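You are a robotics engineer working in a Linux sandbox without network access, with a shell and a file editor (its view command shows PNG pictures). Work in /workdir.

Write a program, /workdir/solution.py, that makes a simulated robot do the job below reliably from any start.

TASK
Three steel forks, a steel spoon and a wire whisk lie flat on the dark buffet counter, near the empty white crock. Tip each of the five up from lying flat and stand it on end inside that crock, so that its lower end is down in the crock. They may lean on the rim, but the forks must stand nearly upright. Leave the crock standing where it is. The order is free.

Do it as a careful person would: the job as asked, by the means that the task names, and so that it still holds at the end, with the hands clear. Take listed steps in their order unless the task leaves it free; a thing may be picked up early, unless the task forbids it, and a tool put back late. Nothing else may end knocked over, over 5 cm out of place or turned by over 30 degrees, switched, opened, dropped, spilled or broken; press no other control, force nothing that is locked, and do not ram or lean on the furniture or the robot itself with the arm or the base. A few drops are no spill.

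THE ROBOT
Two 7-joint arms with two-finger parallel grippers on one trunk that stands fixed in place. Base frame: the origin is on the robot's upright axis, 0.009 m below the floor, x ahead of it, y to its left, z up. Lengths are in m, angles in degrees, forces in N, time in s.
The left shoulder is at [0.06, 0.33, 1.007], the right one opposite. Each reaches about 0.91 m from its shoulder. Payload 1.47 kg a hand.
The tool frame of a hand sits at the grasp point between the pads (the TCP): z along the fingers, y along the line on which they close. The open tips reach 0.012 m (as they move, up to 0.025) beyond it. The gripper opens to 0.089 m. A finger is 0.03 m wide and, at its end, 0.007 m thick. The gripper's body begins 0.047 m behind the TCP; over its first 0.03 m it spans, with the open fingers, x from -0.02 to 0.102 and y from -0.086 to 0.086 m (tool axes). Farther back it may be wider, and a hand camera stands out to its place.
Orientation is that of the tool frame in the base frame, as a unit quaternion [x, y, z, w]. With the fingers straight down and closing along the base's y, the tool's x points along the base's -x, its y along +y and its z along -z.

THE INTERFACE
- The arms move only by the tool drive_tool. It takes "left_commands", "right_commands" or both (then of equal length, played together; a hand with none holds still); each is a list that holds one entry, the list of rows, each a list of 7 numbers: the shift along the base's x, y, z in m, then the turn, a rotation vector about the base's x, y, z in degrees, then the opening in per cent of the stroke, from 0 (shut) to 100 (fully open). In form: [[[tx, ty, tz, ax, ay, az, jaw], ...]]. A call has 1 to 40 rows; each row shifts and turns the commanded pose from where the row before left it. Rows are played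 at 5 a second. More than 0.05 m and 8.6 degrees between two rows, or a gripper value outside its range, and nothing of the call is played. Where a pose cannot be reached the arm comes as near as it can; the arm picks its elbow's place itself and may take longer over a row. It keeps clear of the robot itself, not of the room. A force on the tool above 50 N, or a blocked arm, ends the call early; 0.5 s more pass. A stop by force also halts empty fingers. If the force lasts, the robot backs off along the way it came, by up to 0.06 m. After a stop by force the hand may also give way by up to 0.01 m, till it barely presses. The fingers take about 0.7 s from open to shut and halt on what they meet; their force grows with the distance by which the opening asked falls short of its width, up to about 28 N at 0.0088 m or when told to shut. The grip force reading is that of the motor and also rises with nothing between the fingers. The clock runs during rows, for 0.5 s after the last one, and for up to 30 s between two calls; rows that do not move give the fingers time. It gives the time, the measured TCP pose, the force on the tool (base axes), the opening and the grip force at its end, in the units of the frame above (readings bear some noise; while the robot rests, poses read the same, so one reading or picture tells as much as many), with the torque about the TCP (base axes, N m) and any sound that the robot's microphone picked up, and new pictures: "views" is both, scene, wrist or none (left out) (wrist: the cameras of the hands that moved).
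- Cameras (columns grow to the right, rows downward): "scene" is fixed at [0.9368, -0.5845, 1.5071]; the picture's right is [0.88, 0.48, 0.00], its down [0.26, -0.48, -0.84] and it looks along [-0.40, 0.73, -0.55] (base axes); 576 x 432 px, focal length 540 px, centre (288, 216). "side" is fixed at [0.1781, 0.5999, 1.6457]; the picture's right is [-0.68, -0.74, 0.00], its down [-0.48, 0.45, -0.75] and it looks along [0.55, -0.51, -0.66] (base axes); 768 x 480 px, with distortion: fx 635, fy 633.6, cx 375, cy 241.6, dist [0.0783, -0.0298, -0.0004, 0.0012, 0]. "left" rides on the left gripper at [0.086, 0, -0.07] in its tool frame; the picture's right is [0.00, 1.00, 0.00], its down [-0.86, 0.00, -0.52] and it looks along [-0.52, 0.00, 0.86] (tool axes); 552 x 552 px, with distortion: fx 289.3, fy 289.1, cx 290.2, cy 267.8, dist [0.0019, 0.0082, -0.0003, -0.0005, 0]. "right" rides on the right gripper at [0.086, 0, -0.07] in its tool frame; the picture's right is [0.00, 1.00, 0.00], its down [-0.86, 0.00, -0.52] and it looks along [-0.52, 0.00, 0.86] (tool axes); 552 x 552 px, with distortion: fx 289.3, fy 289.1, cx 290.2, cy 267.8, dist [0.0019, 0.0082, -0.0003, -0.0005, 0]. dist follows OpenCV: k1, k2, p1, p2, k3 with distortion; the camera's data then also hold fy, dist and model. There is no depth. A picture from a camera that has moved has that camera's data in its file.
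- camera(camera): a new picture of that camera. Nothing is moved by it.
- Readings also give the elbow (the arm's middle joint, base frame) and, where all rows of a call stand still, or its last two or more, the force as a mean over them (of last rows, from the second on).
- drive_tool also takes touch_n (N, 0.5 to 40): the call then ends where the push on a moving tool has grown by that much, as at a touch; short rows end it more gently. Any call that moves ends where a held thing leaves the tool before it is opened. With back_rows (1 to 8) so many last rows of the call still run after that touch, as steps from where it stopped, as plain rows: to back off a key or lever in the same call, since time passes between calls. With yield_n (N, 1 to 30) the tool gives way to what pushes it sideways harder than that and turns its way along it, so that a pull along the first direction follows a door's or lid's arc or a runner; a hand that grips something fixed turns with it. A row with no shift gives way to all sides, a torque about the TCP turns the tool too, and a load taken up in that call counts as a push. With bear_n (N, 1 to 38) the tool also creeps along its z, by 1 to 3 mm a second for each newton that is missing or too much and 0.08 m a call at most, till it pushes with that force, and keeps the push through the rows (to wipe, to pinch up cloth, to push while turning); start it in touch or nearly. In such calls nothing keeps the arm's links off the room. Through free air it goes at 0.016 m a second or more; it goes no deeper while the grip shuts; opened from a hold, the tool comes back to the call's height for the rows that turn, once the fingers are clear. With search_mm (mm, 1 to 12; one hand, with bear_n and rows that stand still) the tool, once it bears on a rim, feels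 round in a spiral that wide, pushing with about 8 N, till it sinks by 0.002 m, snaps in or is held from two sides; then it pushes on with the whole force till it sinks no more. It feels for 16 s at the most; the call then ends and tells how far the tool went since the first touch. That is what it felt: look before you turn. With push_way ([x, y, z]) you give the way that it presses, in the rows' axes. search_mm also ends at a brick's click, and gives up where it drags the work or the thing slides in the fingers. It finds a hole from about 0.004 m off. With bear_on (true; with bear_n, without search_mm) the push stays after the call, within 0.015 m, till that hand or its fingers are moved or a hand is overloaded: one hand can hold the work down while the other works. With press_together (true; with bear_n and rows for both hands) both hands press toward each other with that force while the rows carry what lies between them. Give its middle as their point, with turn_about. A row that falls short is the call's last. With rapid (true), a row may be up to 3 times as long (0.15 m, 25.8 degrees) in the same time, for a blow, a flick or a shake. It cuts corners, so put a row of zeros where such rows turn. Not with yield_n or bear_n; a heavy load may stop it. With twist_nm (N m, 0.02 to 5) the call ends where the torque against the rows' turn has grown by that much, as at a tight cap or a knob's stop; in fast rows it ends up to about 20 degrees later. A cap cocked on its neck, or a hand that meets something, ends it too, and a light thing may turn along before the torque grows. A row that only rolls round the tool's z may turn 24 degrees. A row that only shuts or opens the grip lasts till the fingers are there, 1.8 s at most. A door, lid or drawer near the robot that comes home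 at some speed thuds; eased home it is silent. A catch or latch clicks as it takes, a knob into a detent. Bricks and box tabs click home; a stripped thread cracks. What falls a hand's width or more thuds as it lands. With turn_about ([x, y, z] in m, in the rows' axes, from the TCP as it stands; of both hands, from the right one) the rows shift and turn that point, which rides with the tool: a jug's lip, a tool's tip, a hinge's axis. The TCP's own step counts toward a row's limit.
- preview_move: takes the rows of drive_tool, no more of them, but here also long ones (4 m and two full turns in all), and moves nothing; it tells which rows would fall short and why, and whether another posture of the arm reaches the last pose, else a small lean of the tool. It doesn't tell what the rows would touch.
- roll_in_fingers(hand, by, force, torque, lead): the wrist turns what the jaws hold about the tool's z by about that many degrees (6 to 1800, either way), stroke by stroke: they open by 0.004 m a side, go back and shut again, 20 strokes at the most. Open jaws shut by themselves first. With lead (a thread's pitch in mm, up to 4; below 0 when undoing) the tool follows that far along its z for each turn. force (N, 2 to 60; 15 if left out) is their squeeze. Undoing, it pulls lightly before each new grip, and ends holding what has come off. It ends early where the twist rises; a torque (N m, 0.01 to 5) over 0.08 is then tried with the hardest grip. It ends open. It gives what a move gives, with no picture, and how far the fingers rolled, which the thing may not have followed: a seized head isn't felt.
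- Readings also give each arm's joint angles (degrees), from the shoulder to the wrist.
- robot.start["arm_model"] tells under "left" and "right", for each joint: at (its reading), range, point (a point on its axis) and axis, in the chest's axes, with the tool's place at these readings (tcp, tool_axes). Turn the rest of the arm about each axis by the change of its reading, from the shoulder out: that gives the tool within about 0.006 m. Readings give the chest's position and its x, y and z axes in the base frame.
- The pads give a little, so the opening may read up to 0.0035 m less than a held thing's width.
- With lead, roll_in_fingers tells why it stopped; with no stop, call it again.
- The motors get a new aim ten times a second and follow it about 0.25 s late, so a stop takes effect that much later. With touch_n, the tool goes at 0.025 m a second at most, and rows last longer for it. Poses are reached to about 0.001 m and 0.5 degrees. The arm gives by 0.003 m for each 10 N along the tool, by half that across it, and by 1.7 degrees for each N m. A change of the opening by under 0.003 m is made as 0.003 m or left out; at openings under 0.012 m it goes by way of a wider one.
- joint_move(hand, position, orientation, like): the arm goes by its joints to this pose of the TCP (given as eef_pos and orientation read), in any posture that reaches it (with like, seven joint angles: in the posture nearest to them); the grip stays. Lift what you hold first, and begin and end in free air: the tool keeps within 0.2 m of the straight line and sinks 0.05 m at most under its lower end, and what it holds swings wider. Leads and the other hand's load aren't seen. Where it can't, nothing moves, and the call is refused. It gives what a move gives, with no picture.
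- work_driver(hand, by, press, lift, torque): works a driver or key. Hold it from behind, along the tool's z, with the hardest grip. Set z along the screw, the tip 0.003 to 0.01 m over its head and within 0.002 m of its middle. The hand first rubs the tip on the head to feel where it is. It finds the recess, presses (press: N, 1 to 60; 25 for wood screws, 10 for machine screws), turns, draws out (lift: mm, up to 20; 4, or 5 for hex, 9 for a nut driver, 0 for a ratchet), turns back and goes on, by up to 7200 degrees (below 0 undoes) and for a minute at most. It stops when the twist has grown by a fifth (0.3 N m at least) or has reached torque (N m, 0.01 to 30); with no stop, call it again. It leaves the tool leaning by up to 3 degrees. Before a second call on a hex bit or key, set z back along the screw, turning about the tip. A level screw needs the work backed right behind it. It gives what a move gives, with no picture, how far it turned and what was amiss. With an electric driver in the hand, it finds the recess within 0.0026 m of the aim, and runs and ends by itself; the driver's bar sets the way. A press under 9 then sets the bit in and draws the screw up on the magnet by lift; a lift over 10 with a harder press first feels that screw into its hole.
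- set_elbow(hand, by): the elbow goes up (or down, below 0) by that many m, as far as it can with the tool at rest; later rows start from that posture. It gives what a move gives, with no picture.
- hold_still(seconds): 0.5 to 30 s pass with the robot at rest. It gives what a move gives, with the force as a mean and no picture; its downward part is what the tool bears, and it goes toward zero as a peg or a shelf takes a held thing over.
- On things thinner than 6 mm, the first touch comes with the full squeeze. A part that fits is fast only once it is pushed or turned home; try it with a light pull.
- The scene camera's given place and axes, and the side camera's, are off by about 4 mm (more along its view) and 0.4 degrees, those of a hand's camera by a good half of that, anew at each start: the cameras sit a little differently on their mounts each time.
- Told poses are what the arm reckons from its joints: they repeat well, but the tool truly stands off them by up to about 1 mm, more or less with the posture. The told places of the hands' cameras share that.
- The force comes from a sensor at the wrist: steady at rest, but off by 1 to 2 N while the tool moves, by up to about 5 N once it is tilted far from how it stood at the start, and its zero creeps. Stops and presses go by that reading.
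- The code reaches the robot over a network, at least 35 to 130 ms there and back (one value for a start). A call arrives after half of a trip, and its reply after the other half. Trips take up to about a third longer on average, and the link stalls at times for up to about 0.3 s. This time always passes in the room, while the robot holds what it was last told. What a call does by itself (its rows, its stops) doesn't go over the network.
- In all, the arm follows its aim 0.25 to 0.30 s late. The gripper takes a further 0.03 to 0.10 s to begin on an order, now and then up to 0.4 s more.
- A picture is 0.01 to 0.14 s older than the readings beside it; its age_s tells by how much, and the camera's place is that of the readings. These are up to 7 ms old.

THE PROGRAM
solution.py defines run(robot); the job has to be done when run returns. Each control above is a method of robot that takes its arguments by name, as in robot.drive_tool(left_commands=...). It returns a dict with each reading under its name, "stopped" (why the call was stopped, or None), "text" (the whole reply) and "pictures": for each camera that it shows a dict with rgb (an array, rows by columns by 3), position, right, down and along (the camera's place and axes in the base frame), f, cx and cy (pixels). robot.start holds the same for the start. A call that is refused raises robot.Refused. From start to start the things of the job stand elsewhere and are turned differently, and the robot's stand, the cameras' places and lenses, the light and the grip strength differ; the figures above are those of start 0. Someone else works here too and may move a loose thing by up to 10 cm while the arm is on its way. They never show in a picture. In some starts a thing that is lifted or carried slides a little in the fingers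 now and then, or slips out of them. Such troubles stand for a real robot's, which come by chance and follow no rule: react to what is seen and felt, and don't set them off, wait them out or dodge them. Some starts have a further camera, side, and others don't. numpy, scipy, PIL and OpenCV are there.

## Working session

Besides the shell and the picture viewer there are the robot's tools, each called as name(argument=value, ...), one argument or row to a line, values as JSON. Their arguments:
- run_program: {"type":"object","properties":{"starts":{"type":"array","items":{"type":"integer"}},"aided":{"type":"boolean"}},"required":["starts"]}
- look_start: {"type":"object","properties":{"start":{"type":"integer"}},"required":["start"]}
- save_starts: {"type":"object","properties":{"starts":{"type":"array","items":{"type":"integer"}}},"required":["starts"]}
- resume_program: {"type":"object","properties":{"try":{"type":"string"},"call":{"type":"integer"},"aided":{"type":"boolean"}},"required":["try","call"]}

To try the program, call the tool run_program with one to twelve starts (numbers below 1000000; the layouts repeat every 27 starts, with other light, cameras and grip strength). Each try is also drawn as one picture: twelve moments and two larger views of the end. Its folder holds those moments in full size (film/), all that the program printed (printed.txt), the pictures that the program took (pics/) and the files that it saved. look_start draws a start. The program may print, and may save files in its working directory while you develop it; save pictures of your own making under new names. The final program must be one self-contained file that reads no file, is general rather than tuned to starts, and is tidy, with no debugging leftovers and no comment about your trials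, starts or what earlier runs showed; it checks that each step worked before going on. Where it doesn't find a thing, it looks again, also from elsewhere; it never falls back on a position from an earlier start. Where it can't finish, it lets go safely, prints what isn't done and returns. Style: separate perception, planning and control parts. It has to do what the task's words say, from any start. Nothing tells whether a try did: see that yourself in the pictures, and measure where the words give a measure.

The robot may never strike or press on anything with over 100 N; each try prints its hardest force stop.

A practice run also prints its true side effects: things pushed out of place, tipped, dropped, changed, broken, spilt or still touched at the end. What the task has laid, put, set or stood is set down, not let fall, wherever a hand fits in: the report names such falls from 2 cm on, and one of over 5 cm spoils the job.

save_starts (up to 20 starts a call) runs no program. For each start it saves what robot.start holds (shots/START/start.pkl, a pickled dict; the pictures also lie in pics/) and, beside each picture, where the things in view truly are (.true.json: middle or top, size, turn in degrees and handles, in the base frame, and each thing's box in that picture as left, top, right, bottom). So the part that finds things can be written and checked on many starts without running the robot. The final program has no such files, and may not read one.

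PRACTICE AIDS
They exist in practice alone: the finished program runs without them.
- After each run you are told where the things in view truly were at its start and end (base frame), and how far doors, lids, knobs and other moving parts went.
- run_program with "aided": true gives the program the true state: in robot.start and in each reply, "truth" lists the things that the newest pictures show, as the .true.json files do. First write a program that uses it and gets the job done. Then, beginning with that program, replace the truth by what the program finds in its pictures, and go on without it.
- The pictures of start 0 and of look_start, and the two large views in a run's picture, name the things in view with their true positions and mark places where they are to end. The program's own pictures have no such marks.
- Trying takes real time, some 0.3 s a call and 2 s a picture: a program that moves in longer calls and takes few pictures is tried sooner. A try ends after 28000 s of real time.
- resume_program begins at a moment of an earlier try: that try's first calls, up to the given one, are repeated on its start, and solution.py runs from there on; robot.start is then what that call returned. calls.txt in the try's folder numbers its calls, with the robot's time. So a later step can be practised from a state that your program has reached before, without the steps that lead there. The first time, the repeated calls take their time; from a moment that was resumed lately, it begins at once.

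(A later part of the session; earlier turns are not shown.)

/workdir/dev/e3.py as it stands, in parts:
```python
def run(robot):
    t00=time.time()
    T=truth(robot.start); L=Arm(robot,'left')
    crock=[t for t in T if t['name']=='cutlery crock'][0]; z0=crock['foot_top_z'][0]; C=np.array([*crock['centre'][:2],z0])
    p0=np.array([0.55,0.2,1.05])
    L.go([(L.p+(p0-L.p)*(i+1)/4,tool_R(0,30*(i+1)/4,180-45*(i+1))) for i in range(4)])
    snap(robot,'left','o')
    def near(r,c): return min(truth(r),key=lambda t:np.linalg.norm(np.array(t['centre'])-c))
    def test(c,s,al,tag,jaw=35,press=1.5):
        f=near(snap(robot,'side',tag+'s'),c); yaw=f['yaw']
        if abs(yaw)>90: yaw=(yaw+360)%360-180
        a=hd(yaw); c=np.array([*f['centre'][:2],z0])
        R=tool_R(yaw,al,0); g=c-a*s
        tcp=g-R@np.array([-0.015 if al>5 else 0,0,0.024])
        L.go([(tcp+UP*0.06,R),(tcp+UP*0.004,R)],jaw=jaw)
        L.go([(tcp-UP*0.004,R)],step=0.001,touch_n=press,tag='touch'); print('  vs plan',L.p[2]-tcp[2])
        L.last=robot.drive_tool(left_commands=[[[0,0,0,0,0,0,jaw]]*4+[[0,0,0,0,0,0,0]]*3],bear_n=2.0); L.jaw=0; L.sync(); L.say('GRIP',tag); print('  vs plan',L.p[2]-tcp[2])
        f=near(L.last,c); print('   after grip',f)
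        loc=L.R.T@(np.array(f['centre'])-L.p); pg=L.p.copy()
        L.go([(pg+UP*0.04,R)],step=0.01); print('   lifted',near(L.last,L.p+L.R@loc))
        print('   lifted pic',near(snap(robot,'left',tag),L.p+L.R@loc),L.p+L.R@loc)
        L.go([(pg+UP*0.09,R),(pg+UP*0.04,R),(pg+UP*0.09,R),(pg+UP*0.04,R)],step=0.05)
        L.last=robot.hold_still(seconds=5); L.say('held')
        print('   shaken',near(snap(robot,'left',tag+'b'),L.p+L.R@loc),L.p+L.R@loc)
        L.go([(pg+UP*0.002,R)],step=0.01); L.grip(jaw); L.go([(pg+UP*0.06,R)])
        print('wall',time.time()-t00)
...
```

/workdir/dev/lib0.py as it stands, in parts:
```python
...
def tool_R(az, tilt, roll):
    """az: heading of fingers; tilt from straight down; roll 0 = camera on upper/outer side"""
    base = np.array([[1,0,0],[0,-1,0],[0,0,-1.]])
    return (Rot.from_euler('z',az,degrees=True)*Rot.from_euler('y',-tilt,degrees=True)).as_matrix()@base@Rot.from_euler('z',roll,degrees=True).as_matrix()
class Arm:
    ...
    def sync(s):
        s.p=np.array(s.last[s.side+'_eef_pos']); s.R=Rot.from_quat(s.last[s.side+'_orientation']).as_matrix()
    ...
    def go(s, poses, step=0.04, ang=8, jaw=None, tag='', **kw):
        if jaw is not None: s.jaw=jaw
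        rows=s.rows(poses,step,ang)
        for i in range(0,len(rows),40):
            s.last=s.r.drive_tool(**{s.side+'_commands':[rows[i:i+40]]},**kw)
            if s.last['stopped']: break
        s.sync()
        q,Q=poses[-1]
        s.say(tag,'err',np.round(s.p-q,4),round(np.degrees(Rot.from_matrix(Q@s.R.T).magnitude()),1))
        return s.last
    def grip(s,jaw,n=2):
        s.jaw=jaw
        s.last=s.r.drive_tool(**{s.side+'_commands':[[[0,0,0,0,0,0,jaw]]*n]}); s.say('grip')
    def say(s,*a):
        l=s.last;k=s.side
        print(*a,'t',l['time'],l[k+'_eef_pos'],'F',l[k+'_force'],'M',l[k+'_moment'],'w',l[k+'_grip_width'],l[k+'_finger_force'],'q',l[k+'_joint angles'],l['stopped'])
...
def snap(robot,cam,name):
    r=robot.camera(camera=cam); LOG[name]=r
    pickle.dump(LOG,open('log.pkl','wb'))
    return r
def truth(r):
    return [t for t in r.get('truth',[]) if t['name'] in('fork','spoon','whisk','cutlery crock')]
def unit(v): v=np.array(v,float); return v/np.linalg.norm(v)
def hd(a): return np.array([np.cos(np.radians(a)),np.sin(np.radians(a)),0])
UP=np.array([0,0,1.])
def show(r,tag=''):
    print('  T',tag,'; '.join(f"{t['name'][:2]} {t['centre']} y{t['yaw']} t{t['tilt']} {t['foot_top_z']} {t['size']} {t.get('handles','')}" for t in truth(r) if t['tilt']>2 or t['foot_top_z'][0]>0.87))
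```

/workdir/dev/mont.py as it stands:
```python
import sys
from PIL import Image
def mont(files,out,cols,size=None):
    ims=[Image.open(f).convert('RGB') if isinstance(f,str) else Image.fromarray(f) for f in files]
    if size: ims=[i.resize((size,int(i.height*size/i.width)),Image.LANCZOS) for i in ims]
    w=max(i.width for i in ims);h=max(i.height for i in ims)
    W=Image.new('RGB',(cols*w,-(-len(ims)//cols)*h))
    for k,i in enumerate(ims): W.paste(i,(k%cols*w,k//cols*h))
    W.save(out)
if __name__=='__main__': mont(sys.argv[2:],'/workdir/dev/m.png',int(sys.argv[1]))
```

```bash
cd /workdir; cat > dev/kin.py <<'E'
import numpy as np
from scipy.spatial.transform import Rotation as Rot
class Kinematics:
    """Forward and inverse kinematics of one arm, for many postures at once (radians)."""

    def __init__(self, start, side):
        model = start["arm_model"][side]
        chest, axes = np.array(start["chest position"]), np.array(start["chest axes"])
        self.at = np.radians(model["at"])
        self.low, self.high = np.radians(model["range"]).T
        self.points = chest + np.array(model["point"]) @ axes
        self.axes = np.array(model["axis"]) @ axes
        self.axes /= np.linalg.norm(self.axes, axis=1, keepdims=True)
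        self.tcp = chest + np.array(model["tcp"]) @ axes
        self.tool = Rot.from_matrix((np.array(model["tool_axes"]) @ axes).T).as_matrix()
        self.shoulder = self.points[0]
        self.cross = np.array([np.cross(np.eye(3), a) for a in self.axes])

    def forward(self, q):
        """TCP places, tool axes, joint places and joint axes for the postures q (n x 7)."""
        turn, shift = np.tile(np.eye(3), (len(q), 1, 1)), np.zeros((len(q), 3))
        points, axes = [], []
        for point, axis, k, angle in zip(self.points, self.axes, self.cross, (q - self.at).T):
            points.append(turn @ point + shift)
            axes.append(turn @ axis)
            angle = angle[:, None, None]
            turn = turn @ (np.eye(3) + np.sin(angle) * k + (1 - np.cos(angle)) * (k @ k))
            shift = points[-1] - turn @ point
        return turn @ self.tcp + shift, turn @ self.tool, np.stack(points, 1), np.stack(axes, 1)

    def descend(self, q, place, turn, steps, relax=0.0):
        """Damped least squares toward a pose; relax draws the elbow up meanwhile."""
        for step in range(steps + 1):
            tcp, tool, points, axes = self.forward(q)
            twist = Rot.from_matrix(turn @ tool.transpose(0, 2, 1)).as_rotvec()
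            error = np.hstack([place - tcp, 0.25 * twist])
            if step == steps:
                return q, np.linalg.norm(error, axis=1)
            jac = np.concatenate([np.cross(axes, tcp[:, None] - points), 0.25 * axes], 2)
            wish = -relax * (step < steps - 6) * self.strain_slope(q)
            rest = error - np.einsum("nji,nj->ni", jac, wish)
            normal = jac.transpose(0, 2, 1) @ jac + 2e-4 * np.eye(6)
            change = wish + (jac @ np.linalg.solve(normal, rest[..., None]))[..., 0]
            change /= np.maximum(1, np.abs(change).max(1, keepdims=True) / 0.4)
            q = np.clip(q + change, self.low + 0.03, self.high - 0.03)

    EASE = np.array([0.0, 0.0, 0.6, 0.0, 0.25, 0.0, 0.0])

    def overshoot(self, q):
        return q - np.clip(q, self.low + 0.5, self.high - 0.5)

    def strain(self, q):
        return (self.EASE * q**2 + 4 * self.overshoot(q)**2).sum(-1)

    def strain_slope(self, q):
        return self.EASE * q + 4 * self.overshoot(q)

    def postures(self, place, turn):
        """Postures that reach the pose, the easiest first."""
        d = place - self.shoulder
        heading = np.arctan2(d[1], d[0]) * np.sign(self.axes[0][2])
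        seeds = np.array([[heading, 0.3, 0, 1.8, q5, 0.5, q7] for q5 in (-1, 0, 1) for q7 in (-2.2, 0, 2.2)])
        q, error = self.descend(seeds, place, turn, 40, 0.3)
        q = q[error < 5e-4]
        return q[np.argsort(self.strain(q))]
E
cat >> dev/lib0.py <<'E'
def jm(A,p,R):
    if not hasattr(A,'k'): A.k=Kinematics(A.r.start,A.side)
    q=A.k.postures(np.array(p,float),R)[0]
    A.last=A.r.joint_move(hand=A.side,position=list(map(float,p)),orientation=list(map(float,Rot.from_matrix(R).as_quat())),like=list(map(float,np.degrees(q)))); A.sync(); A.say('jm',np.round(np.degrees(q)))
E
cd dev; python3 -c "
from kin import *; from lib0 import *; import time
d=pickle.load(open('../shots/9/start.pkl','rb'))
k=Kinematics(d,'left')
print(k.forward(np.radians([[16.3, 21.2, -15.8, 104.9, -16.4, 9.8, -143.3],[7.0, 9.2, 23.2, 131.7, -83.1, 34.9, 117.8]]))[0])
for p,o in [((0.55,0.13,0.87),(18,45,0)),((0.55,0.13,0.87),(18,20,0)),((0.55,0.33,0.87),(0,20,180)),((0.76,0.3,1.0),(0,45,180)),((0.76,0.3,1.0),(0,70,0)),((0.76,0.3,1.0),(40,70,0)),((0.882,0.067,1.02),(-18,70,0))]:
    t=time.time(); q=k.postures(np.array(p),tool_R(*o)); print(p,o,len(q),round(time.time()-t,3),np.unique(np.round(np.degrees(q)/5)*5,axis=0).astype(int).tolist())
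"; cd ..; python3 - <<'E'
s=open('dev/e3.py').read()
s=s.replace("L.go([(L.p+(p0-L.p)*(i+1)/4,tool_R(0,30*(i+1)/4,180-45*(i+1))) for i in range(4)])","jm(L,p0,tool_R(0,30,0))").replace("snap(robot,'side',tag+'s')","snap(robot,'left',tag+'s')")
open('dev/e3.py','w').write(s)
s=open('dev/lib0.py').read()
s=s.replace("        return s.last\n    def grip","        if not s.last['stopped'] and np.linalg.norm(s.p-q)>0.03: raise RuntimeError('short')\n        return s.last\n    def grip")
open('dev/lib0.py','w').write(s)
E
cat dev/kin.py dev/lib0.py dev/e3.py > solution.py
```

```text
[[0.76234506 0.3017885  1.00451228]
 [0.54924038 0.12891874 0.87607862]]
(0.55, 0.13, 0.87) (18, 45, 0) 8 0.037 [[30, 10, -5, 130, -80, 30, 120], [35, 10, -5, 130, -80, 30, 120], [35, 30, 15, 115, 100, -45, -50], [105, 40, -75, 140, 5, 5, 55], [105, 45, -75, 140, 25, 5, 45]]
(0.55, 0.13, 0.87) (18, 20, 0) 8 0.012 [[30, 10, -5, 125, -25, 30, 65], [50, 10, -25, 125, -20, 30, 60]]
(0.55, 0.33, 0.87) (0, 20, 180) 0 0.01 []
(0.76, 0.3, 1.0) (0, 45, 180) 9 0.011 [[-15, 20, 20, 105, -30, 10, -155], [35, 25, -35, 105, 35, 10, 155]]
(0.76, 0.3, 1.0) (0, 70, 0) 7 0.011 [[-35, 25, 40, 100, -150, 15, 140], [5, 25, 0, 115, 5, -35, -5], [5, 25, 0, 115, 10, -35, -5], [10, 25, -10, 115, 5, -35, 0], [55, 35, -60, 100, 150, 15, -120]]
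(0.76, 0.3, 1.0) (40, 70, 0) 8 0.01 [[10, 55, 20, 60, 85, -65, -75], [15, 55, 20, 60, 85, -65, -70], [25, 25, -15, 100, -90, 45, 120], [25, 25, -10, 100, -90, 45, 120], [30, 25, -20, 100, -85, 45, 120], [70, 60, -80, 105, -10, 10, 80]]
(0.882, 0.067, 1.02) (-18, 70, 0) 7 0.01 [[15, 55, 0, 65, -20, -10, 20], [15, 55, 0, 65, -10, -10, 10], [15, 55, 0, 65, 0, -10, 0], [20, 55, 0, 65, 10, -10, -10], [20, 55, 5, 65, 20, -10, -20]]
```

run_program(
  starts=[11],
  aided=true,
)

```text
start 11: the program ran to its end; ended at 120 s after 78 calls; force stops 0; side effects: none; picture: runs/006_start11/film.png
truly, at the start (base frame, m): fork middle [0.673, 0.209, 0.859], turned -175.0 degrees; fork middle [0.603, 0.283, 0.859], turned 5.0 degrees; fork middle [0.597, 0.353, 0.859], turned 5.0 degrees; spoon middle [0.706, 0.103, 0.859], turned -6.0 degrees; cutlery crock middle [0.782, 0.297, 0.92], turned 5.0 degrees; whisk middle [0.632, 0.487, 0.879], turned -25.0 degrees; cream cheese portion middle [0.609, -0.499, 0.887], turned -177.0 degrees; cream cheese portion middle [0.598, -0.46, 0.867], turned -130.0 degrees; cream cheese portion middle [0.59, -0.52, 0.867], turned -109.0 degrees; cream cheese portion middle [0.661, -0.464, 0.887], turned 84.0 degrees; steel buffet bowl middle [0.645, -0.496, 0.88], turned -107.0 degrees; cream cheese portion middle [0.645, -0.496, 0.867], turned -80.0 degrees; cream cheese portion middle [0.653, -0.437, 0.867], turned 147.0 degrees
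truly, at the end (base frame, m): fork middle [0.619, 0.17, 0.859], turned 180.0 degrees; fork middle [0.603, 0.283, 0.859], turned 5.0 degrees; fork middle [0.597, 0.353, 0.859], turned 5.0 degrees; spoon middle [0.707, 0.09, 0.859], turned 1.0 degrees; cutlery crock middle [0.782, 0.297, 0.92], turned 5.0 degrees; whisk middle [0.632, 0.487, 0.879], turned -25.0 degrees; bread loaf middle [0.692, -0.073, 0.917], turned -82.0 degrees; cereal-side toaster cancel button middle [0.814, -0.031, 0.891], slid to -0.0 (shut 0.0, open 0.002); cereal-side toaster browning dial middle [0.815, -0.091, 0.891], turned to 100.0 degrees (shut 0.0, open 250.0); serving tongs middle [0.599, -0.163, 0.896], turned -81.0 degrees; bread board middle [0.649, -0.165, 0.867], turned -81.0 degrees; cereal-side toaster lever middle [0.935, -0.052, 0.975], slid to -0.0 (shut 0.0, open 0.076); cereal-side toaster middle [0.953, -0.05, 0.948], turned -85.0 degrees; cereal cabinet drawer middle [0.756, 0.323, 0.712], slid to 0.0 (shut 0.0, open 0.4); bread loaf middle [0.706, -0.249, 0.917], turned -82.0 degrees; granola dispenser knob middle [0.929, 0.279, 1.052], turned to -0.0 degrees (shut 0.0, open 360.0)
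truly, parts that move: granola dispenser knob turns from 0 (shut) to 360 (open) degrees: -0 at the start, -0 to -0 on the way, -0 at the end; cereal cabinet drawer slides from 0 (shut) to 400 (open) mm: 0 at the start, 0 to 0 on the way, 0 at the end; cereal-side toaster browning dial turns from 0 (shut) to 250 (open) degrees: 100 at the start, 100 to 100 on the way, 100 at the end; cereal-side toaster cancel button slides from 0 (shut) to 2 (open) mm: -0 at the start, -0 to -0 on the way, -0 at the end; cereal-side toaster lever slides from 0 (shut) to 76 (open) mm: -0 at the start, -0 to -0 on the way, -0 at the end; oat rings dispenser knob turns from 0 (shut) to 360 (open) degrees: -0 at the start, -0 to -0 on the way, -0 at the end
 M [0.03, 0.07, 0.03] w 0.0315 0.0 q [52.5, 15.1, -32.6, 120.1, -59.1, 9.9, 79.4] None
wall 243.56092739105225
 err [0.0015 0.0001 0.0016] 0.3 t 103.4 [0.6471, 0.0911, 0.8862] F [1.0, -0.5, -0.2] M [0.04, 0.07, 0.06] w 0.0315 0.1 q [55.5, 26.3, -39.2, 116.2, -65.8, 1.6, 90.9] None
touch err [-0.0002 -0.0002  0.0036] 0.2 t 105.3 [0.6454, 0.0908, 0.8802] F [1.0, -0.2, 0.3] M [0.01, 0.08, 0.03] w 0.0315 0.1 q [56.0, 27.1, -39.5, 116.2, -66.2, 1.5, 91.7] stopped in row 7 (left hand): the force on the tool changed by as much as was asked; the commanded pose now lies on the row's line, as far along as the tool got
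  vs plan -0.00037716446627533706
GRIP sp45b t 107.5 [0.647, 0.0915, 0.8803] F [0.1, -0.5, 3.0] M [0.03, 0.04, -0.01] w 0.0153 21.0 q [55.7, 27.2, -39.5, 116.1, -66.2, 1.2, 91.6] None
  vs plan -0.0002771644662753481
   after grip {'name': 'spoon', 'centre': [0.707, 0.091, 0.859], 'size': [0.165, 0.036, 0.014], 'yaw': 0.0, 'tilt': 0, 'foot_top_z': [0.853, 0.866]}
 err [-0.0008 -0.0003 -0.0014] 0.4 t 109.1 [0.6462, 0.0912, 0.9189] F [1.0, -0.2, -0.8] M [0.01, 0.08, 0.02] w 0.0153 20.4 q [51.0, 20.1, -32.4, 117.4, -58.5, 7.4, 80.1] None
   lifted {'name': 'spoon', 'centre': [0.706, 0.09, 0.898], 'size': [0.165, 0.036, 0.014], 'yaw': 0.0, 'tilt': 0, 'foot_top_z': [0.891, 0.905]}
   lifted pic {'name': 'spoon', 'centre': [0.707, 0.09, 0.898], 'size': [0.165, 0.036, 0.014], 'yaw': 0.0, 'tilt': 0, 'foot_top_z': [0.891, 0.905]} [0.70606389 0.09069133 0.8972206 ]
 err [ 0.0003 -0.0002 -0.0004] 0.1 t 110.8 [0.6473, 0.0913, 0.9199] F [0.9, -0.8, -0.7] M [0.06, 0.09, 0.08] w 0.0153 20.9 q [50.4, 20.0, -31.8, 117.1, -59.8, 7.4, 81.2] None
held t 116.4 [0.6472, 0.0913, 0.9199] F [1.1, -0.3, -0.8] M [0.02, 0.08, 0.03] w 0.0153 20.9 q [50.2, 20.0, -31.6, 117.1, -59.5, 7.6, 80.9] None
   shaken {'name': 'spoon', 'centre': [0.708, 0.091, 0.899], 'size': [0.165, 0.036, 0.014], 'yaw': 1.0, 'tilt': 0, 'foot_top_z': [0.892, 0.906]} [0.70730035 0.09088528 0.89859916]
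 err [ 0.0003 -0.0009  0.0008] 0.2 t 117.8 [0.6473, 0.0906, 0.8831] F [0.9, -0.5, -0.6] M [0.05, 0.1, 0.05] w 0.0153 20.7 q [54.3, 26.4, -37.6, 115.8, -66.8, 2.4, 91.6] None
grip t 119.0 [0.6471, 0.0914, 0.8829] F [1.0, -0.5, -0.3] M [0.04, 0.07, 0.05] w 0.0312 0.0 q [54.2, 26.4, -37.6, 115.9, -66.8, 2.3, 91.6] None
 err [ 0.0001  0.0007 -0.0009] 0.3 t 119.9 [0.6471, 0.0922, 0.9394] F [0.8, -0.2, -0.5] M [0.01, 0.03, 0.02] w 0.0312 0.0 q [48.2, 17.1, -28.7, 117.3, -55.7, 10.2, 75.7] None
wall 288.3437023162842
```

```bash
cd /workdir; grep -E "jm|vs plan|GRIP|lifted|shaken|held|wall|after" $(ls -d runs/* | tail -1)/printed.txt | sed -e "s/'size': [^]]*]//; s/ q \[.*\]//; s/'//g; s/name: //; s/centre: //" | cut -c1-170
```

```text
jm [ 15. -14.   2. 129. -13.  37.  26.] t 3.2 [0.5499, 0.1991, 1.0502] F [0.6, -0.1, 0.0] M [-0.01, 0.07, 0.01] w 0.0888 0.0 None
  vs plan -0.001077164466275371
GRIP tine45 t 13.9 [0.5421, 0.1731, 0.8804] F [0.0, 1.3, 4.7] M [0.04, 0.08, 0.06] w 0.0228 20.5 None
  vs plan -0.0001771644662753591
   after grip {fork, [0.62, 0.171, 0.859], , yaw: 179.0, tilt: 0, foot_top_z: [0.853, 0.866]}
   lifted {fork, [0.619, 0.168, 0.897], , yaw: 178.0, tilt: 0, foot_top_z: [0.89, 0.904]}
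   lifted pic {fork, [0.619, 0.168, 0.897], , yaw: 178.0, tilt: 0, foot_top_z: [0.89, 0.904]} [0.61921949 0.1683655  0.89659276]
held t 23.4 [0.5428, 0.1735, 0.9203] F [0.9, -0.4, -0.7] M [0.02, 0.09, 0.04] w 0.0228 20.7 None
   shaken {fork, [0.62, 0.171, 0.899], , yaw: 179.0, tilt: 0, foot_top_z: [0.892, 0.906]} [0.62044381 0.17150105 0.8990964 ]
wall 62.30247378349304
  vs plan -0.0007829250487467743
GRIP tine20 t 33.1 [0.5534, 0.1709, 0.8806] F [1.1, -1.0, 2.3] M [0.01, 0.04, -0.02] w 0.0228 20.4 None
  vs plan -8.292504874674034e-05
   after grip {fork, [0.62, 0.17, 0.859], , yaw: -180.0, tilt: 0, foot_top_z: [0.853, 0.866]}
   lifted {fork, [0.619, 0.17, 0.899], , yaw: -180.0, tilt: 0, foot_top_z: [0.892, 0.905]}
   lifted pic {fork, [0.619, 0.17, 0.899], , yaw: -180.0, tilt: 0, foot_top_z: [0.892, 0.905]} [0.6196555  0.17007673 0.89806872]
held t 42.0 [0.5536, 0.1709, 0.9203] F [0.5, -0.1, -0.4] M [0.0, 0.1, 0.01] w 0.0228 20.7 None
   shaken {fork, [0.62, 0.169, 0.892], , yaw: 180.0, tilt: 6, foot_top_z: [0.877, 0.907]} [0.6201555  0.16997673 0.89836872]
wall 106.82204103469849
  vs plan -0.0006000000000000449
GRIP sp0 t 51.5 [0.6354, 0.1102, 0.8768] F [0.1, 0.4, 2.5] M [0.03, -0.02, 0.01] w 0.0165 20.8 None
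  vs plan -0.00019999999999997797
   after grip {spoon, [0.706, 0.102, 0.859], , yaw: -6.0, tilt: 0, foot_top_z: [0.853, 0.866]}
 err [-0.0005 -0.0002 -0.0218] 0.1 t 52.7 [0.6349, 0.11, 0.895] F [0.1, 0.0, -0.2] M [-0.01, 0.02, 0.0] w 0.0 16.3 stopped in row 3 (left hand): the held thing left the t
   lifted {spoon, [0.705, 0.1, 0.859], , yaw: -8.0, tilt: 0, foot_top_z: [0.853, 0.866]}
   lifted pic {spoon, [0.705, 0.1, 0.859], , yaw: -8.0, tilt: 0, foot_top_z: [0.853, 0.866]} [0.70546432 0.10180186 0.87705822]
held t 59.8 [0.6352, 0.1102, 0.9166] F [0.2, -0.1, -0.1] M [0.0, 0.02, -0.01] w 0.0 16.2 None
   shaken {spoon, [0.705, 0.1, 0.859], , yaw: -8.0, tilt: 0, foot_top_z: [0.853, 0.866]} [0.70796858 0.10088653 0.90693735]
wall 150.67663741111755
  vs plan -0.0005829250487467963
GRIP sp20 t 70.0 [0.638, 0.0931, 0.8833] F [0.4, -0.4, 4.0] M [0.0, 0.08, -0.01] w 0.0 15.1 None
  vs plan 0.0026170749512531843
   after grip {spoon, [0.708, 0.092, 0.859], , yaw: 0.0, tilt: 0, foot_top_z: [0.852, 0.866]}
 err [-0.0012  0.001  -0.0283] 0.3 t 70.8 [0.6368, 0.0941, 0.895] F [0.5, -0.1, -0.4] M [0.0, 0.07, -0.01] w 0.0 16.6 stopped in row 2 (left hand): the held thing left th
   lifted {spoon, [0.708, 0.092, 0.859], , yaw: 0.0, tilt: 0, foot_top_z: [0.853, 0.866]}
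   lifted pic {spoon, [0.708, 0.092, 0.859], , yaw: 0.0, tilt: 0, foot_top_z: [0.853, 0.866]} [0.70670491 0.09307288 0.87042463]
held t 78.7 [0.6382, 0.0927, 0.9242] F [0.6, -0.1, -0.3] M [0.01, 0.09, -0.01] w 0.0 17.5 None
   shaken {spoon, [0.708, 0.092, 0.859], , yaw: 0.0, tilt: 0, foot_top_z: [0.853, 0.866]} [0.70834561 0.09147026 0.90023805]
wall 194.7992377281189
  vs plan -0.000577164466275315
GRIP sp45 t 89.5 [0.6319, 0.0923, 0.8803] F [0.2, 0.2, 4.4] M [0.09, 0.06, 0.03] w 0.0168 21.8 None
  vs plan -0.0002771644662753481
   after grip {spoon, [0.709, 0.091, 0.859], , yaw: 0.0, tilt: 0, foot_top_z: [0.853, 0.866]}
   lifted {spoon, [0.708, 0.091, 0.897], , yaw: 0.0, tilt: 0, foot_top_z: [0.891, 0.904]}
   lifted pic {spoon, [0.708, 0.091, 0.897], , yaw: 0.0, tilt: 0, foot_top_z: [0.891, 0.904]} [0.7082017  0.0907741  0.89635526]
held t 98.3 [0.6321, 0.092, 0.9204] F [0.8, -0.4, -0.6] M [0.04, 0.09, 0.04] w 0.0168 20.8 None
   shaken {spoon, [0.709, 0.091, 0.896], , yaw: 0.0, tilt: 3, foot_top_z: [0.885, 0.907]} [0.71044306 0.09080102 0.90180117]
wall 243.56092739105225
  vs plan -0.00037716446627533706
GRIP sp45b t 107.5 [0.647, 0.0915, 0.8803] F [0.1, -0.5, 3.0] M [0.03, 0.04, -0.01] w 0.0153 21.0 None
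  vs plan -0.0002771644662753481
   after grip {spoon, [0.707, 0.091, 0.859], , yaw: 0.0, tilt: 0, foot_top_z: [0.853, 0.866]}
   lifted {spoon, [0.706, 0.09, 0.898], , yaw: 0.0, tilt: 0, foot_top_z: [0.891, 0.905]}
   lifted pic {spoon, [0.707, 0.09, 0.898], , yaw: 0.0, tilt: 0, foot_top_z: [0.891, 0.905]} [0.70606389 0.09069133 0.8972206 ]
held t 116.4 [0.6472, 0.0913, 0.9199] F [1.1, -0.3, -0.8] M [0.02, 0.08, 0.03] w 0.0153 20.9 None
   shaken {spoon, [0.708, 0.091, 0.899], , yaw: 1.0, tilt: 0, foot_top_z: [0.892, 0.906]} [0.70730035 0.09088528 0.89859916]
wall 288.3437023162842
```

```bash
cd /workdir; cat > dev/e4.py <<'E'
def run(robot):
    T=truth(robot.start); L=Arm(robot,'left'); Rr=Arm(robot,'right')
    crock=[t for t in T if t['name']=='cutlery crock'][0]; z0=crock['foot_top_z'][0]; C=np.array([*crock['centre'][:2],z0])
    forks=sorted([t for t in T if t['name']=='fork'],key=lambda t:t['centre'][1])
    W=[t for t in T if t['name']=='whisk'][0]; S=[t for t in T if t['name']=='spoon'][0]
    az0=np.degrees(np.arctan2(C[1]-0.33,C[0]-0.06))
    jm(Rr,(0.70,0.05,z0+0.24),tool_R(60,90,0))
    def close(jaw):
        L.last=robot.drive_tool(left_commands=[[[0,0,0,0,0,0,jaw]]*3+[[0,0,0,0,0,0,0]]*3],bear_n=2.0); L.jaw=0; L.sync(); L.say('GRIP')
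    def place(k,foot,ax,F,out,lean,R0,opening):
        Rp=Rot.from_rotvec(np.cross(UP,out)*lean,degrees=True).as_matrix()@R0
        tp=F-Rp@foot; hov=tp+UP*0.155
        L.go([(hov-out*0.01,Rp)]); show(snap(robot,'right',f'hov{k}'),'hov'); print('  pred centre',L.p+L.R@(foot+ax))
        snap(robot,'left',f'hovl{k}')
        L.go([(tp+UP*0.1-out*0.01,Rp),(tp+UP*0.012,Rp)],step=0.015)
        L.go([(tp-UP*0.008,Rp)],step=0.0015,touch_n=1.5,tag='down'); print('  vs plan',L.p-tp)
        show(L.last,'in')
        L.grip(opening,5); show(L.last,'rel')
        L.go([(L.p-L.R[:,2]*0.06,Rp)],step=0.01); L.go([(L.p+UP*0.08-hd(az0)*0.05,Rp)]); show(L.last,'out')
    # whisk
    yaw=W['yaw']; a=hd(yaw); R=tool_R(yaw,0,0); c=np.array([*W['centre'][:2],z0+0.019]); ax3=unit(a+UP*0.07)
    g=c+ax3*0.035; tcp=g+UP*0.007
    jm(L,tcp+UP*0.12,R); L.go([(tcp,R)],jaw=70,step=0.02); L.grip(0,4); snap(robot,'left','wg'); show(L.last,'wg')
    foot=L.R.T@(c-ax3*0.1445-L.p); ax=L.R.T@ax3*0.1445
    L.go([(L.p+UP*0.04,R)],step=0.01); L.last=robot.hold_still(seconds=3); L.say('held'); print([t for t in truth(L.last) if t['name']=='whisk'])
    f0=L.p+L.R@foot; f1=np.array([*(C-hd(az0)*0.12)[:2],f0[2]])
    L.go([(f0+(f1-f0)*i/4-tool_R(yaw+(az0-yaw)*i/4,86*i/4,0)@foot,tool_R(yaw+(az0-yaw)*i/4,86*i/4,0)) for i in (1,2,3,4)])
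    L.go([(L.p+UP*0.12,L.R)])
    out=hd(az0+35)
    place('w',foot,ax,C+out*0.012+UP*0.006,out,10,tool_R(az0,86,0),70)
    for k,(f,slot,rad) in enumerate(zip([S]+forks,(-45,120,-120,180),(0.025,0.028,0.028,0.028))):
        yaw=f['yaw']; a=hd(yaw); c=np.array([*f['centre'][:2],z0]); al=45; hl=f['size'][0]/2
        R=tool_R(yaw,al,0); g=c-a*(hl-0.018)
        tcp=g-R@np.array([-0.015,0,0.024])
        jm(L,tcp+UP*0.15,R)
        L.go([(tcp+UP*0.004,R)],jaw=35)
        L.go([(tcp-UP*0.004,R)],step=0.001,touch_n=1.5,tag='touch'); close(35)
        pg,Rg=L.p.copy(),L.R.copy()
        foot=Rg.T@(c+a*hl+UP*0.009-pg); ax=Rg.T@(-a*hl-UP*0.003)
        L.go([(L.p+UP*0.02,R)],step=0.01)
        az=az0+15
        f0=L.p+L.R@foot; f1=np.array([*(C-hd(az0)*0.11)[:2],f0[2]])
        Rs=[tool_R(yaw+(az-yaw)*i/8,45,180*i/8) for i in range(9)]
        L.go([(f0+(f1-f0)*i/8-Rs[i]@foot,Rs[i]) for i in range(1,9)])
        L.go([(L.p+UP*0.15,L.R)])
        out=hd(az0+slot)
        place(k,foot,ax,C+out*rad+UP*0.006,out,5,Rs[-1],30)
    jm(L,C-hd(az0)*0.16+UP*0.26,tool_R(az0,45,0))
    L.go([(C-hd(az0)*0.07+UP*0.26,tool_R(az0,40,0))],jaw=100); show(snap(robot,'left','top'),'top')
    show(robot.hold_still(seconds=30),'top2'); snap(robot,'right','end')
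E
sed -i "s/ {t\['size'\]} {t.get/ {t.get/" dev/lib0.py
cat dev/kin.py dev/lib0.py dev/e4.py > solution.py
```

```text
(no output)
```

run_program(
  starts=[9],
  aided=true,
)

```text
start 9: the program crashed; ended at 36 s after 18 calls; force stops 0; side effects: none; picture: runs/007_start9/film.png
truly, at the start (base frame, m): fork middle [0.623, 0.153, 0.849], turned 18.0 degrees; fork middle [0.618, 0.242, 0.849], turned 6.0 degrees; fork middle [0.611, 0.312, 0.849], turned 6.0 degrees; spoon middle [0.697, 0.038, 0.849], turned 4.0 degrees; cutlery crock middle [0.798, 0.261, 0.91], turned 6.0 degrees; whisk middle [0.651, 0.417, 0.869], turned 6.0 degrees
truly, at the end (base frame, m): fork middle [0.623, 0.153, 0.849], turned 18.0 degrees; fork middle [0.618, 0.242, 0.849], turned 6.0 degrees; fork middle [0.611, 0.312, 0.849], turned 6.0 degrees; spoon middle [0.697, 0.038, 0.849], turned 4.0 degrees; cutlery crock middle [0.798, 0.261, 0.91], turned 6.0 degrees; whisk middle [0.634, 0.561, 0.859], turned 32.0 degrees; granola dispenser knob middle [0.944, 0.245, 1.042], turned to -0.0 degrees (shut 0.0, open 360.0); bread loaf middle [0.715, -0.112, 0.906], turned -81.0 degrees; oat rings dispenser knob middle [0.925, 0.434, 1.042], turned to -0.0 degrees (shut 0.0, open 360.0); cereal-side toaster cancel button middle [0.836, -0.067, 0.88], slid to -0.0 (shut 0.0, open 0.002); cereal-side toaster browning dial middle [0.838, -0.127, 0.88], turned to 100.0 degrees (shut 0.0, open 250.0); cereal-side toaster lever middle [0.958, -0.085, 0.965], slid to -0.0 (shut 0.0, open 0.076); serving tongs middle [0.624, -0.204, 0.885], turned -80.0 degrees; granola dispenser middle [0.985, 0.249, 1.097], turned -84.0 degrees; oat rings dispenser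 middle [0.965, 0.438, 1.097], turned -84.0 degrees; bread board middle [0.674, -0.204, 0.856], turned -80.0 degrees
truly, parts that move: cereal-side toaster cancel button slides from 0 (shut) to 2 (open) mm: -0 at the start, -0 to -0 on the way, -0 at the end; cereal-side toaster browning dial turns from 0 (shut) to 250 (open) degrees: 100 at the start, 100 to 100 on the way, 100 at the end; cereal-side toaster lever slides from 0 (shut) to 76 (open) mm: -0 at the start, -0 to -0 on the way, -0 at the end; granola dispenser knob turns from 0 (shut) to 360 (open) degrees: -0 at the start, -0 to -0 on the way, -0 at the end; oat rings dispenser knob turns from 0 (shut) to 360 (open) degrees: -0 at the start, -0 to -0 on the way, -0 at the end; corn flakes dispenser knob turns from 0 (shut) to 360 (open) degrees: -0 at the start, -0 to -0 on the way, -0 at the end; milk jug lid turns from 0 (shut) to 85 (open) degrees: -0 at the start, -0 to -0 on the way, -0 at the end; cereal cabinet drawer slides from 0 (shut) to 400 (open) mm: 0 at the start, 0 to 0 on the way, 0 at the end
5, -0.1, -0.3] M [-0.02, 0.01, 0.02] w 0.0 22.5 q [-0.8, 0.0, 5.9, 130.8, -0.7, -36.5, 0.8] None
 err [ 0.     -0.0008  0.0005] 0.5 t 24.3 [0.8201, 0.2768, 1.1817] F [0.7, -0.4, -0.4] M [-0.01, 0.02, 0.02] w 0.0 21.3 q [-4.0, 24.3, 8.4, 94.4, -6.0, -16.6, 8.0] None
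  T hov wh [0.634, 0.561, 0.859] y32.0 t108 [0.809, 0.91] [[0.572, 0.509, 0.856]]
  pred centre [0.82232004 0.2733995  1.14578805]
 err [-0.0002 -0.0003 -0.0006] 0.3 t 27.2 [0.8286, 0.2823, 1.0376] F [0.6, -0.1, -0.3] M [-0.02, 0.05, -0.02] w 0.0 22.1 q [-2.2, 37.5, 5.6, 98.6, -5.3, -33.8, 5.9] None
down err [ 0.0003 -0.0002 -0.0012] 0.3 t 30.5 [0.8291, 0.2824, 1.017] F [0.7, -0.1, -0.4] M [-0.02, 0.03, 0.0] w 0.0 21.8 q [-2.0, 39.8, 5.5, 98.5, -5.3, -35.8, 5.6] None
  vs plan [ 0.00031612 -0.00016677 -0.00915819]
  T in wh [0.634, 0.561, 0.859] y32.0 t108 [0.809, 0.91] [[0.572, 0.509, 0.856]]
grip t 32.5 [0.8292, 0.2827, 1.0173] F [0.3, -0.2, -0.4] M [-0.01, 0.02, 0.01] w 0.0619 0.1 q [-2.3, 39.8, 5.7, 98.5, -5.4, -35.5, 5.9] None
  T rel wh [0.634, 0.561, 0.859] y32.0 t108 [0.809, 0.91] [[0.572, 0.509, 0.856]]
 err [ 0.0003 -0.      0.0007] 0.2 t 34.4 [0.7711, 0.2886, 1.0305] F [0.7, 0.1, -0.4] M [-0.04, 0.02, -0.02] w 0.0619 0.1 q [-5.4, 29.5, 8.4, 114.1, -5.0, -40.9, 4.7] None
 err [-0.0006  0.0003 -0.0002] 0.1 t 35.8 [0.7207, 0.2936, 1.1103] F [0.6, -0.1, -0.4] M [-0.02, 0.02, 0.0] w 0.0619 0.1 q [-8.4, 12.3, 9.8, 124.2, -7.8, -34.2, 9.3] None
  T out wh [0.634, 0.561, 0.859] y32.0 t108 [0.809, 0.91] [[0.572, 0.509, 0.856]]
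Traceback (most recent call last):
  File "solution.py", line 153, in run
    jm(L,tcp+UP*0.15,R)
    ~~^^^^^^^^^^^^^^^^^
  File "solution.py", line 118, in jm
    A.last=A.r.joint_move(hand=A.side,position=list(map(float,p)),orientation=list(map(float,Rot.from_matrix(R).as_quat())),like=list(map(float,np.degrees(q)))); A.sync(); A.say('jm',np.round(np.degrees(q)))
           ~~~~~~~~~~~~~~^^^^^^^^^^^^^^^^^^^^^^^^^^^^^^^^^^^^^^^^^^^^^^^^^^^^^^^^^^^^^^^^^^^^^^^^^^^^^^^^^^^^^^^^^^^^^^^^^^^^^^^^^^^^^^^^^^^^^^^^^^^^^^^^^^^^^^^
Refused: it found no way there; nothing moved
```

```bash
cd /workdir; grep -E "vs plan|GRIP|  T |pred|held|name|stopped|^grip" $(ls -d runs/* | tail -1)/printed.txt | sed -e "s/'size': [^]]*]//; s/ q \[[^]]*\]//; s/'//g; s/name: //; s/centre: //; s/, / /g; s/; the comm.*//" | cut -c1-330
```

```text
grip t 12.5 [0.6851 0.42 0.8701] F [0.2 -0.1 0.0] M [0.01 0.02 0.0] w 0.0 22.0 None
  T wg wh [0.634 0.561 0.859] y32.0 t108 [0.809 0.91] [[0.572 0.509 0.856]]
held t 17.9 [0.6851 0.42 0.9106] F [0.3 0.1 0.0] M [-0.02 0.04 0.0] w 0.0 21.4 None
[{whisk [0.634 0.561 0.859]  yaw: 32.0 tilt: 108 foot_top_z: [0.809 0.91] handles: [[0.572 0.509 0.856]]}]
  T hov wh [0.634 0.561 0.859] y32.0 t108 [0.809 0.91] [[0.572 0.509 0.856]]
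  pred centre [0.82232004 0.2733995  1.14578805]
  vs plan [ 0.00031612 -0.00016677 -0.00915819]
  T in wh [0.634 0.561 0.859] y32.0 t108 [0.809 0.91] [[0.572 0.509 0.856]]
grip t 32.5 [0.8292 0.2827 1.0173] F [0.3 -0.2 -0.4] M [-0.01 0.02 0.01] w 0.0619 0.1 None
  T rel wh [0.634 0.561 0.859] y32.0 t108 [0.809 0.91] [[0.572 0.509 0.856]]
  T out wh [0.634 0.561 0.859] y32.0 t108 [0.809 0.91] [[0.572 0.509 0.856]]
```

```bash
cd /workdir; head -4 runs/007_start9/printed.txt | cut -c1-200; ls runs/007_start9/film; python3 - <<'E'
import sys,glob; sys.path.insert(0,'dev')
from mont import mont
f=sorted(glob.glob('runs/007_start9/film/*'))
mont(f[:6]+sorted(glob.glob('runs/007_start9/pics/*left.png'))[1:3],'dev/m.png',4,480)
E
```

```text
jm [ 21.  50. -12.  74. -56. -60.  51.] t 5.2 [0.7, 0.05, 1.0817] F [-0.2, 0.3, 0.3] M [-0.11, 0.1, 0.05] w 0.0889 0.1 q [42.3, 63.6, -57.9, 69.7, -32.5, -74.6, 72.4] None
jm [-8. 33.  0. 67. -0. 80. -2.] t 8.8 [0.6863, 0.4213, 0.9903] F [0.0, -0.2, 0.2] M [0.03, 0.0, 0.0] w 0.0889 0.1 q [-8.3, 33.5, 0.1, 66.9, 0.0, 79.5, -2.3] None
 err [-0.0001 -0.0006  0.0006] 0.2 t 10.7 [0.6856, 0.42, 0.871] F [0.2, 0.0, 0.6] M [-0.02, 0.02, 0.01] w 0.0619 0.1 q [-8.2, 36.6, 0.0, 81.6, 0.1, 61.6, -2.3] None
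grip t 12.5 [0.6851, 0.42, 0.8701] F [0.2, -0.1, 0.0] M [0.01, 0.02, 0.0] w 0.0 22.0 q [-8.2, 36.6, 0.0, 81.7, 0.0, 61.6, -2.3] None
00_0s.png
01_5s.png
02_5s.png
03_11s.png
04_18s.png
05_18s.png
06_24s.png
07_24s.png
08_30s.png
09_36s.png
10_36s.png
11_36s.png
```

View /workdir/dev/m.png

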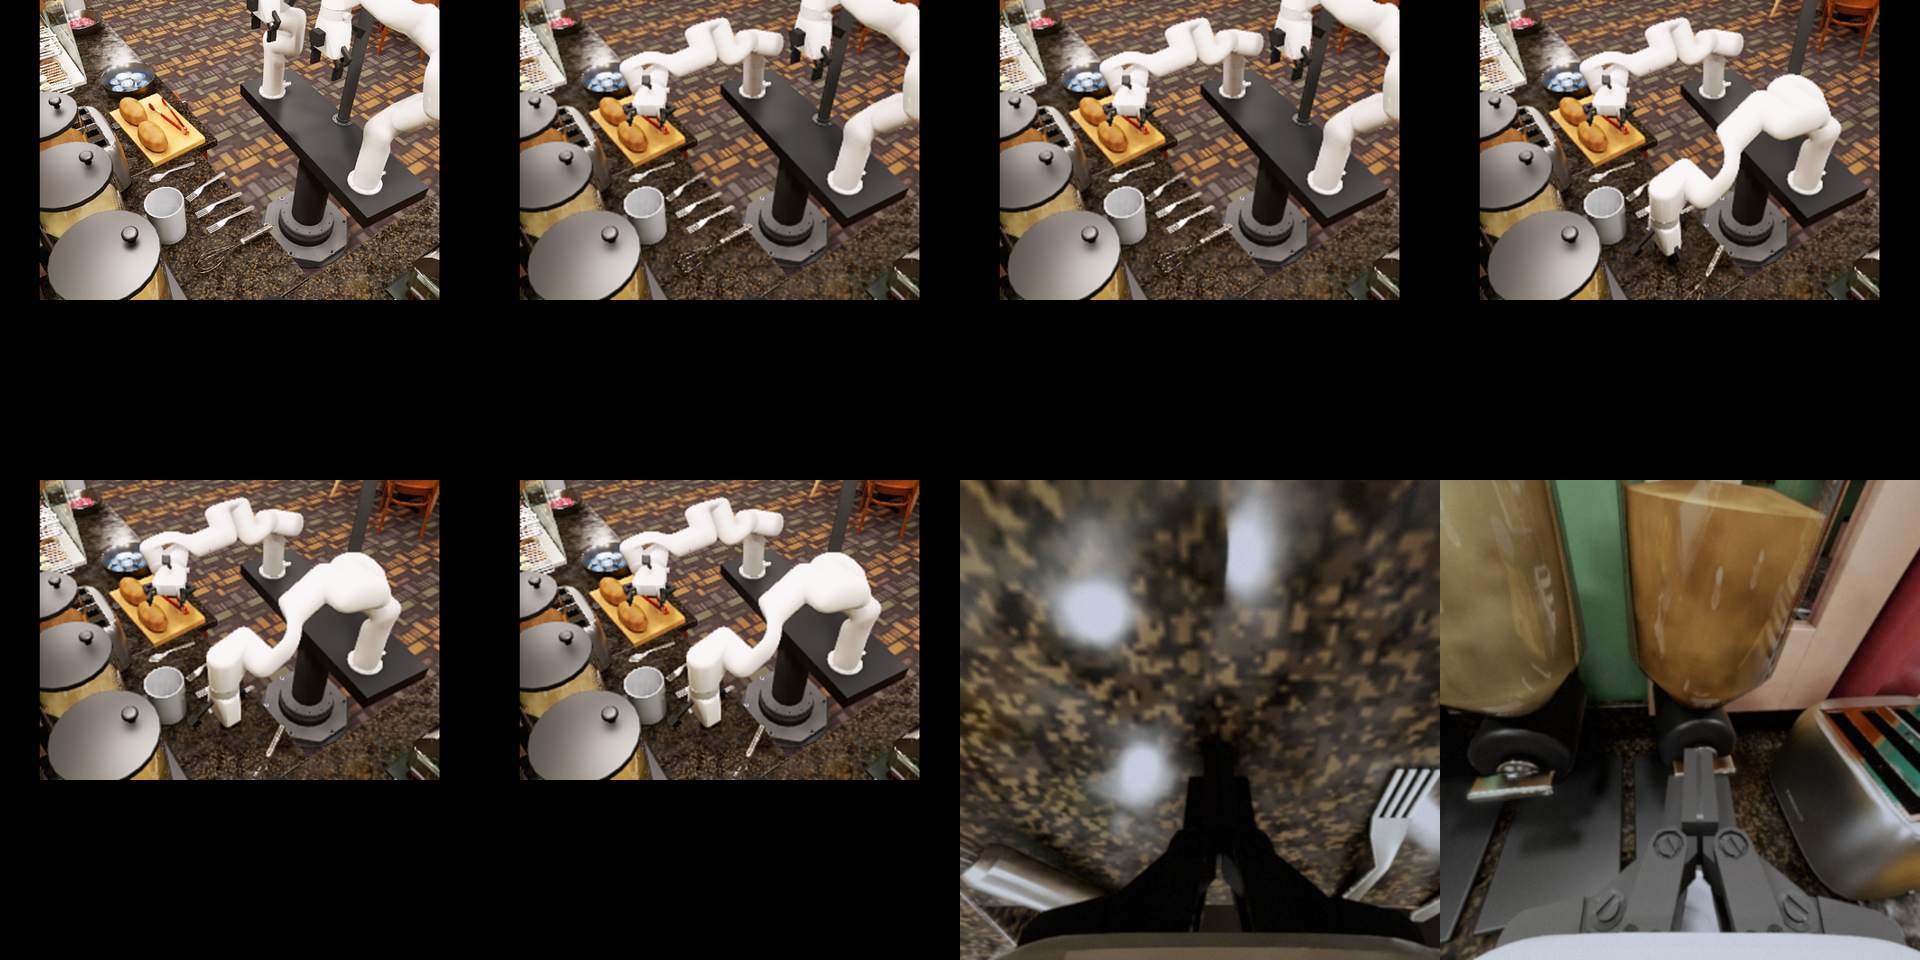

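```bash
cd /workdir; python3 - <<'E'
s=open('dev/e4.py').read()
s=s.replace("jm(Rr,(0.70,0.05,z0+0.24),tool_R(60,90,0))","jm(Rr,C+np.array([-0.06,-0.3,0.33]),tool_R(70,90,0))")
s=s.replace("        yaw=f['yaw']; a=hd(yaw); c=","""        jm(L,np.array(f['centre'])-hd(f['yaw'])*0.08+UP*0.09,tool_R(f['yaw'],45,0)) if k else L.go([(np.array([0.55,0.15,1.0]),tool_R(0,45,0)),(np.array(f['centre'])-hd(f['yaw'])*0.08+UP*0.09,tool_R(f['yaw'],45,0))])
        f=min([t for t in truth(snap(robot,'left',f'pre{k}')) if t['name']==f['name'] and t['tilt']<10],key=lambda t:np.linalg.norm(np.array(t['centre'])-f['centre']))
        yaw=f['yaw']; a=hd(yaw); c=""").replace("jm(L,tcp+UP*0.15,R)","L.go([(tcp+UP*0.05,R)])")
open('dev/e4.py','w').write(s)
E
cat dev/kin.py dev/lib0.py dev/e4.py > solution.py
cat > dev/p.sh <<'E'
grep -E "vs plan|GRIP|  T |pred|held|name|stopped|^grip" $(ls -d /workdir/runs/* | tail -1)/printed.txt | sed -e "s/'size': [^]]*]//; s/ q \[[^]]*\]//; s/'//g; s/name: //; s/centre: //; s/, / /g; s/; the comm.*//; s/(left hand): the force on the tool changed by as much as was asked//" | cut -c1-330
E
```

```text
(no output)
```

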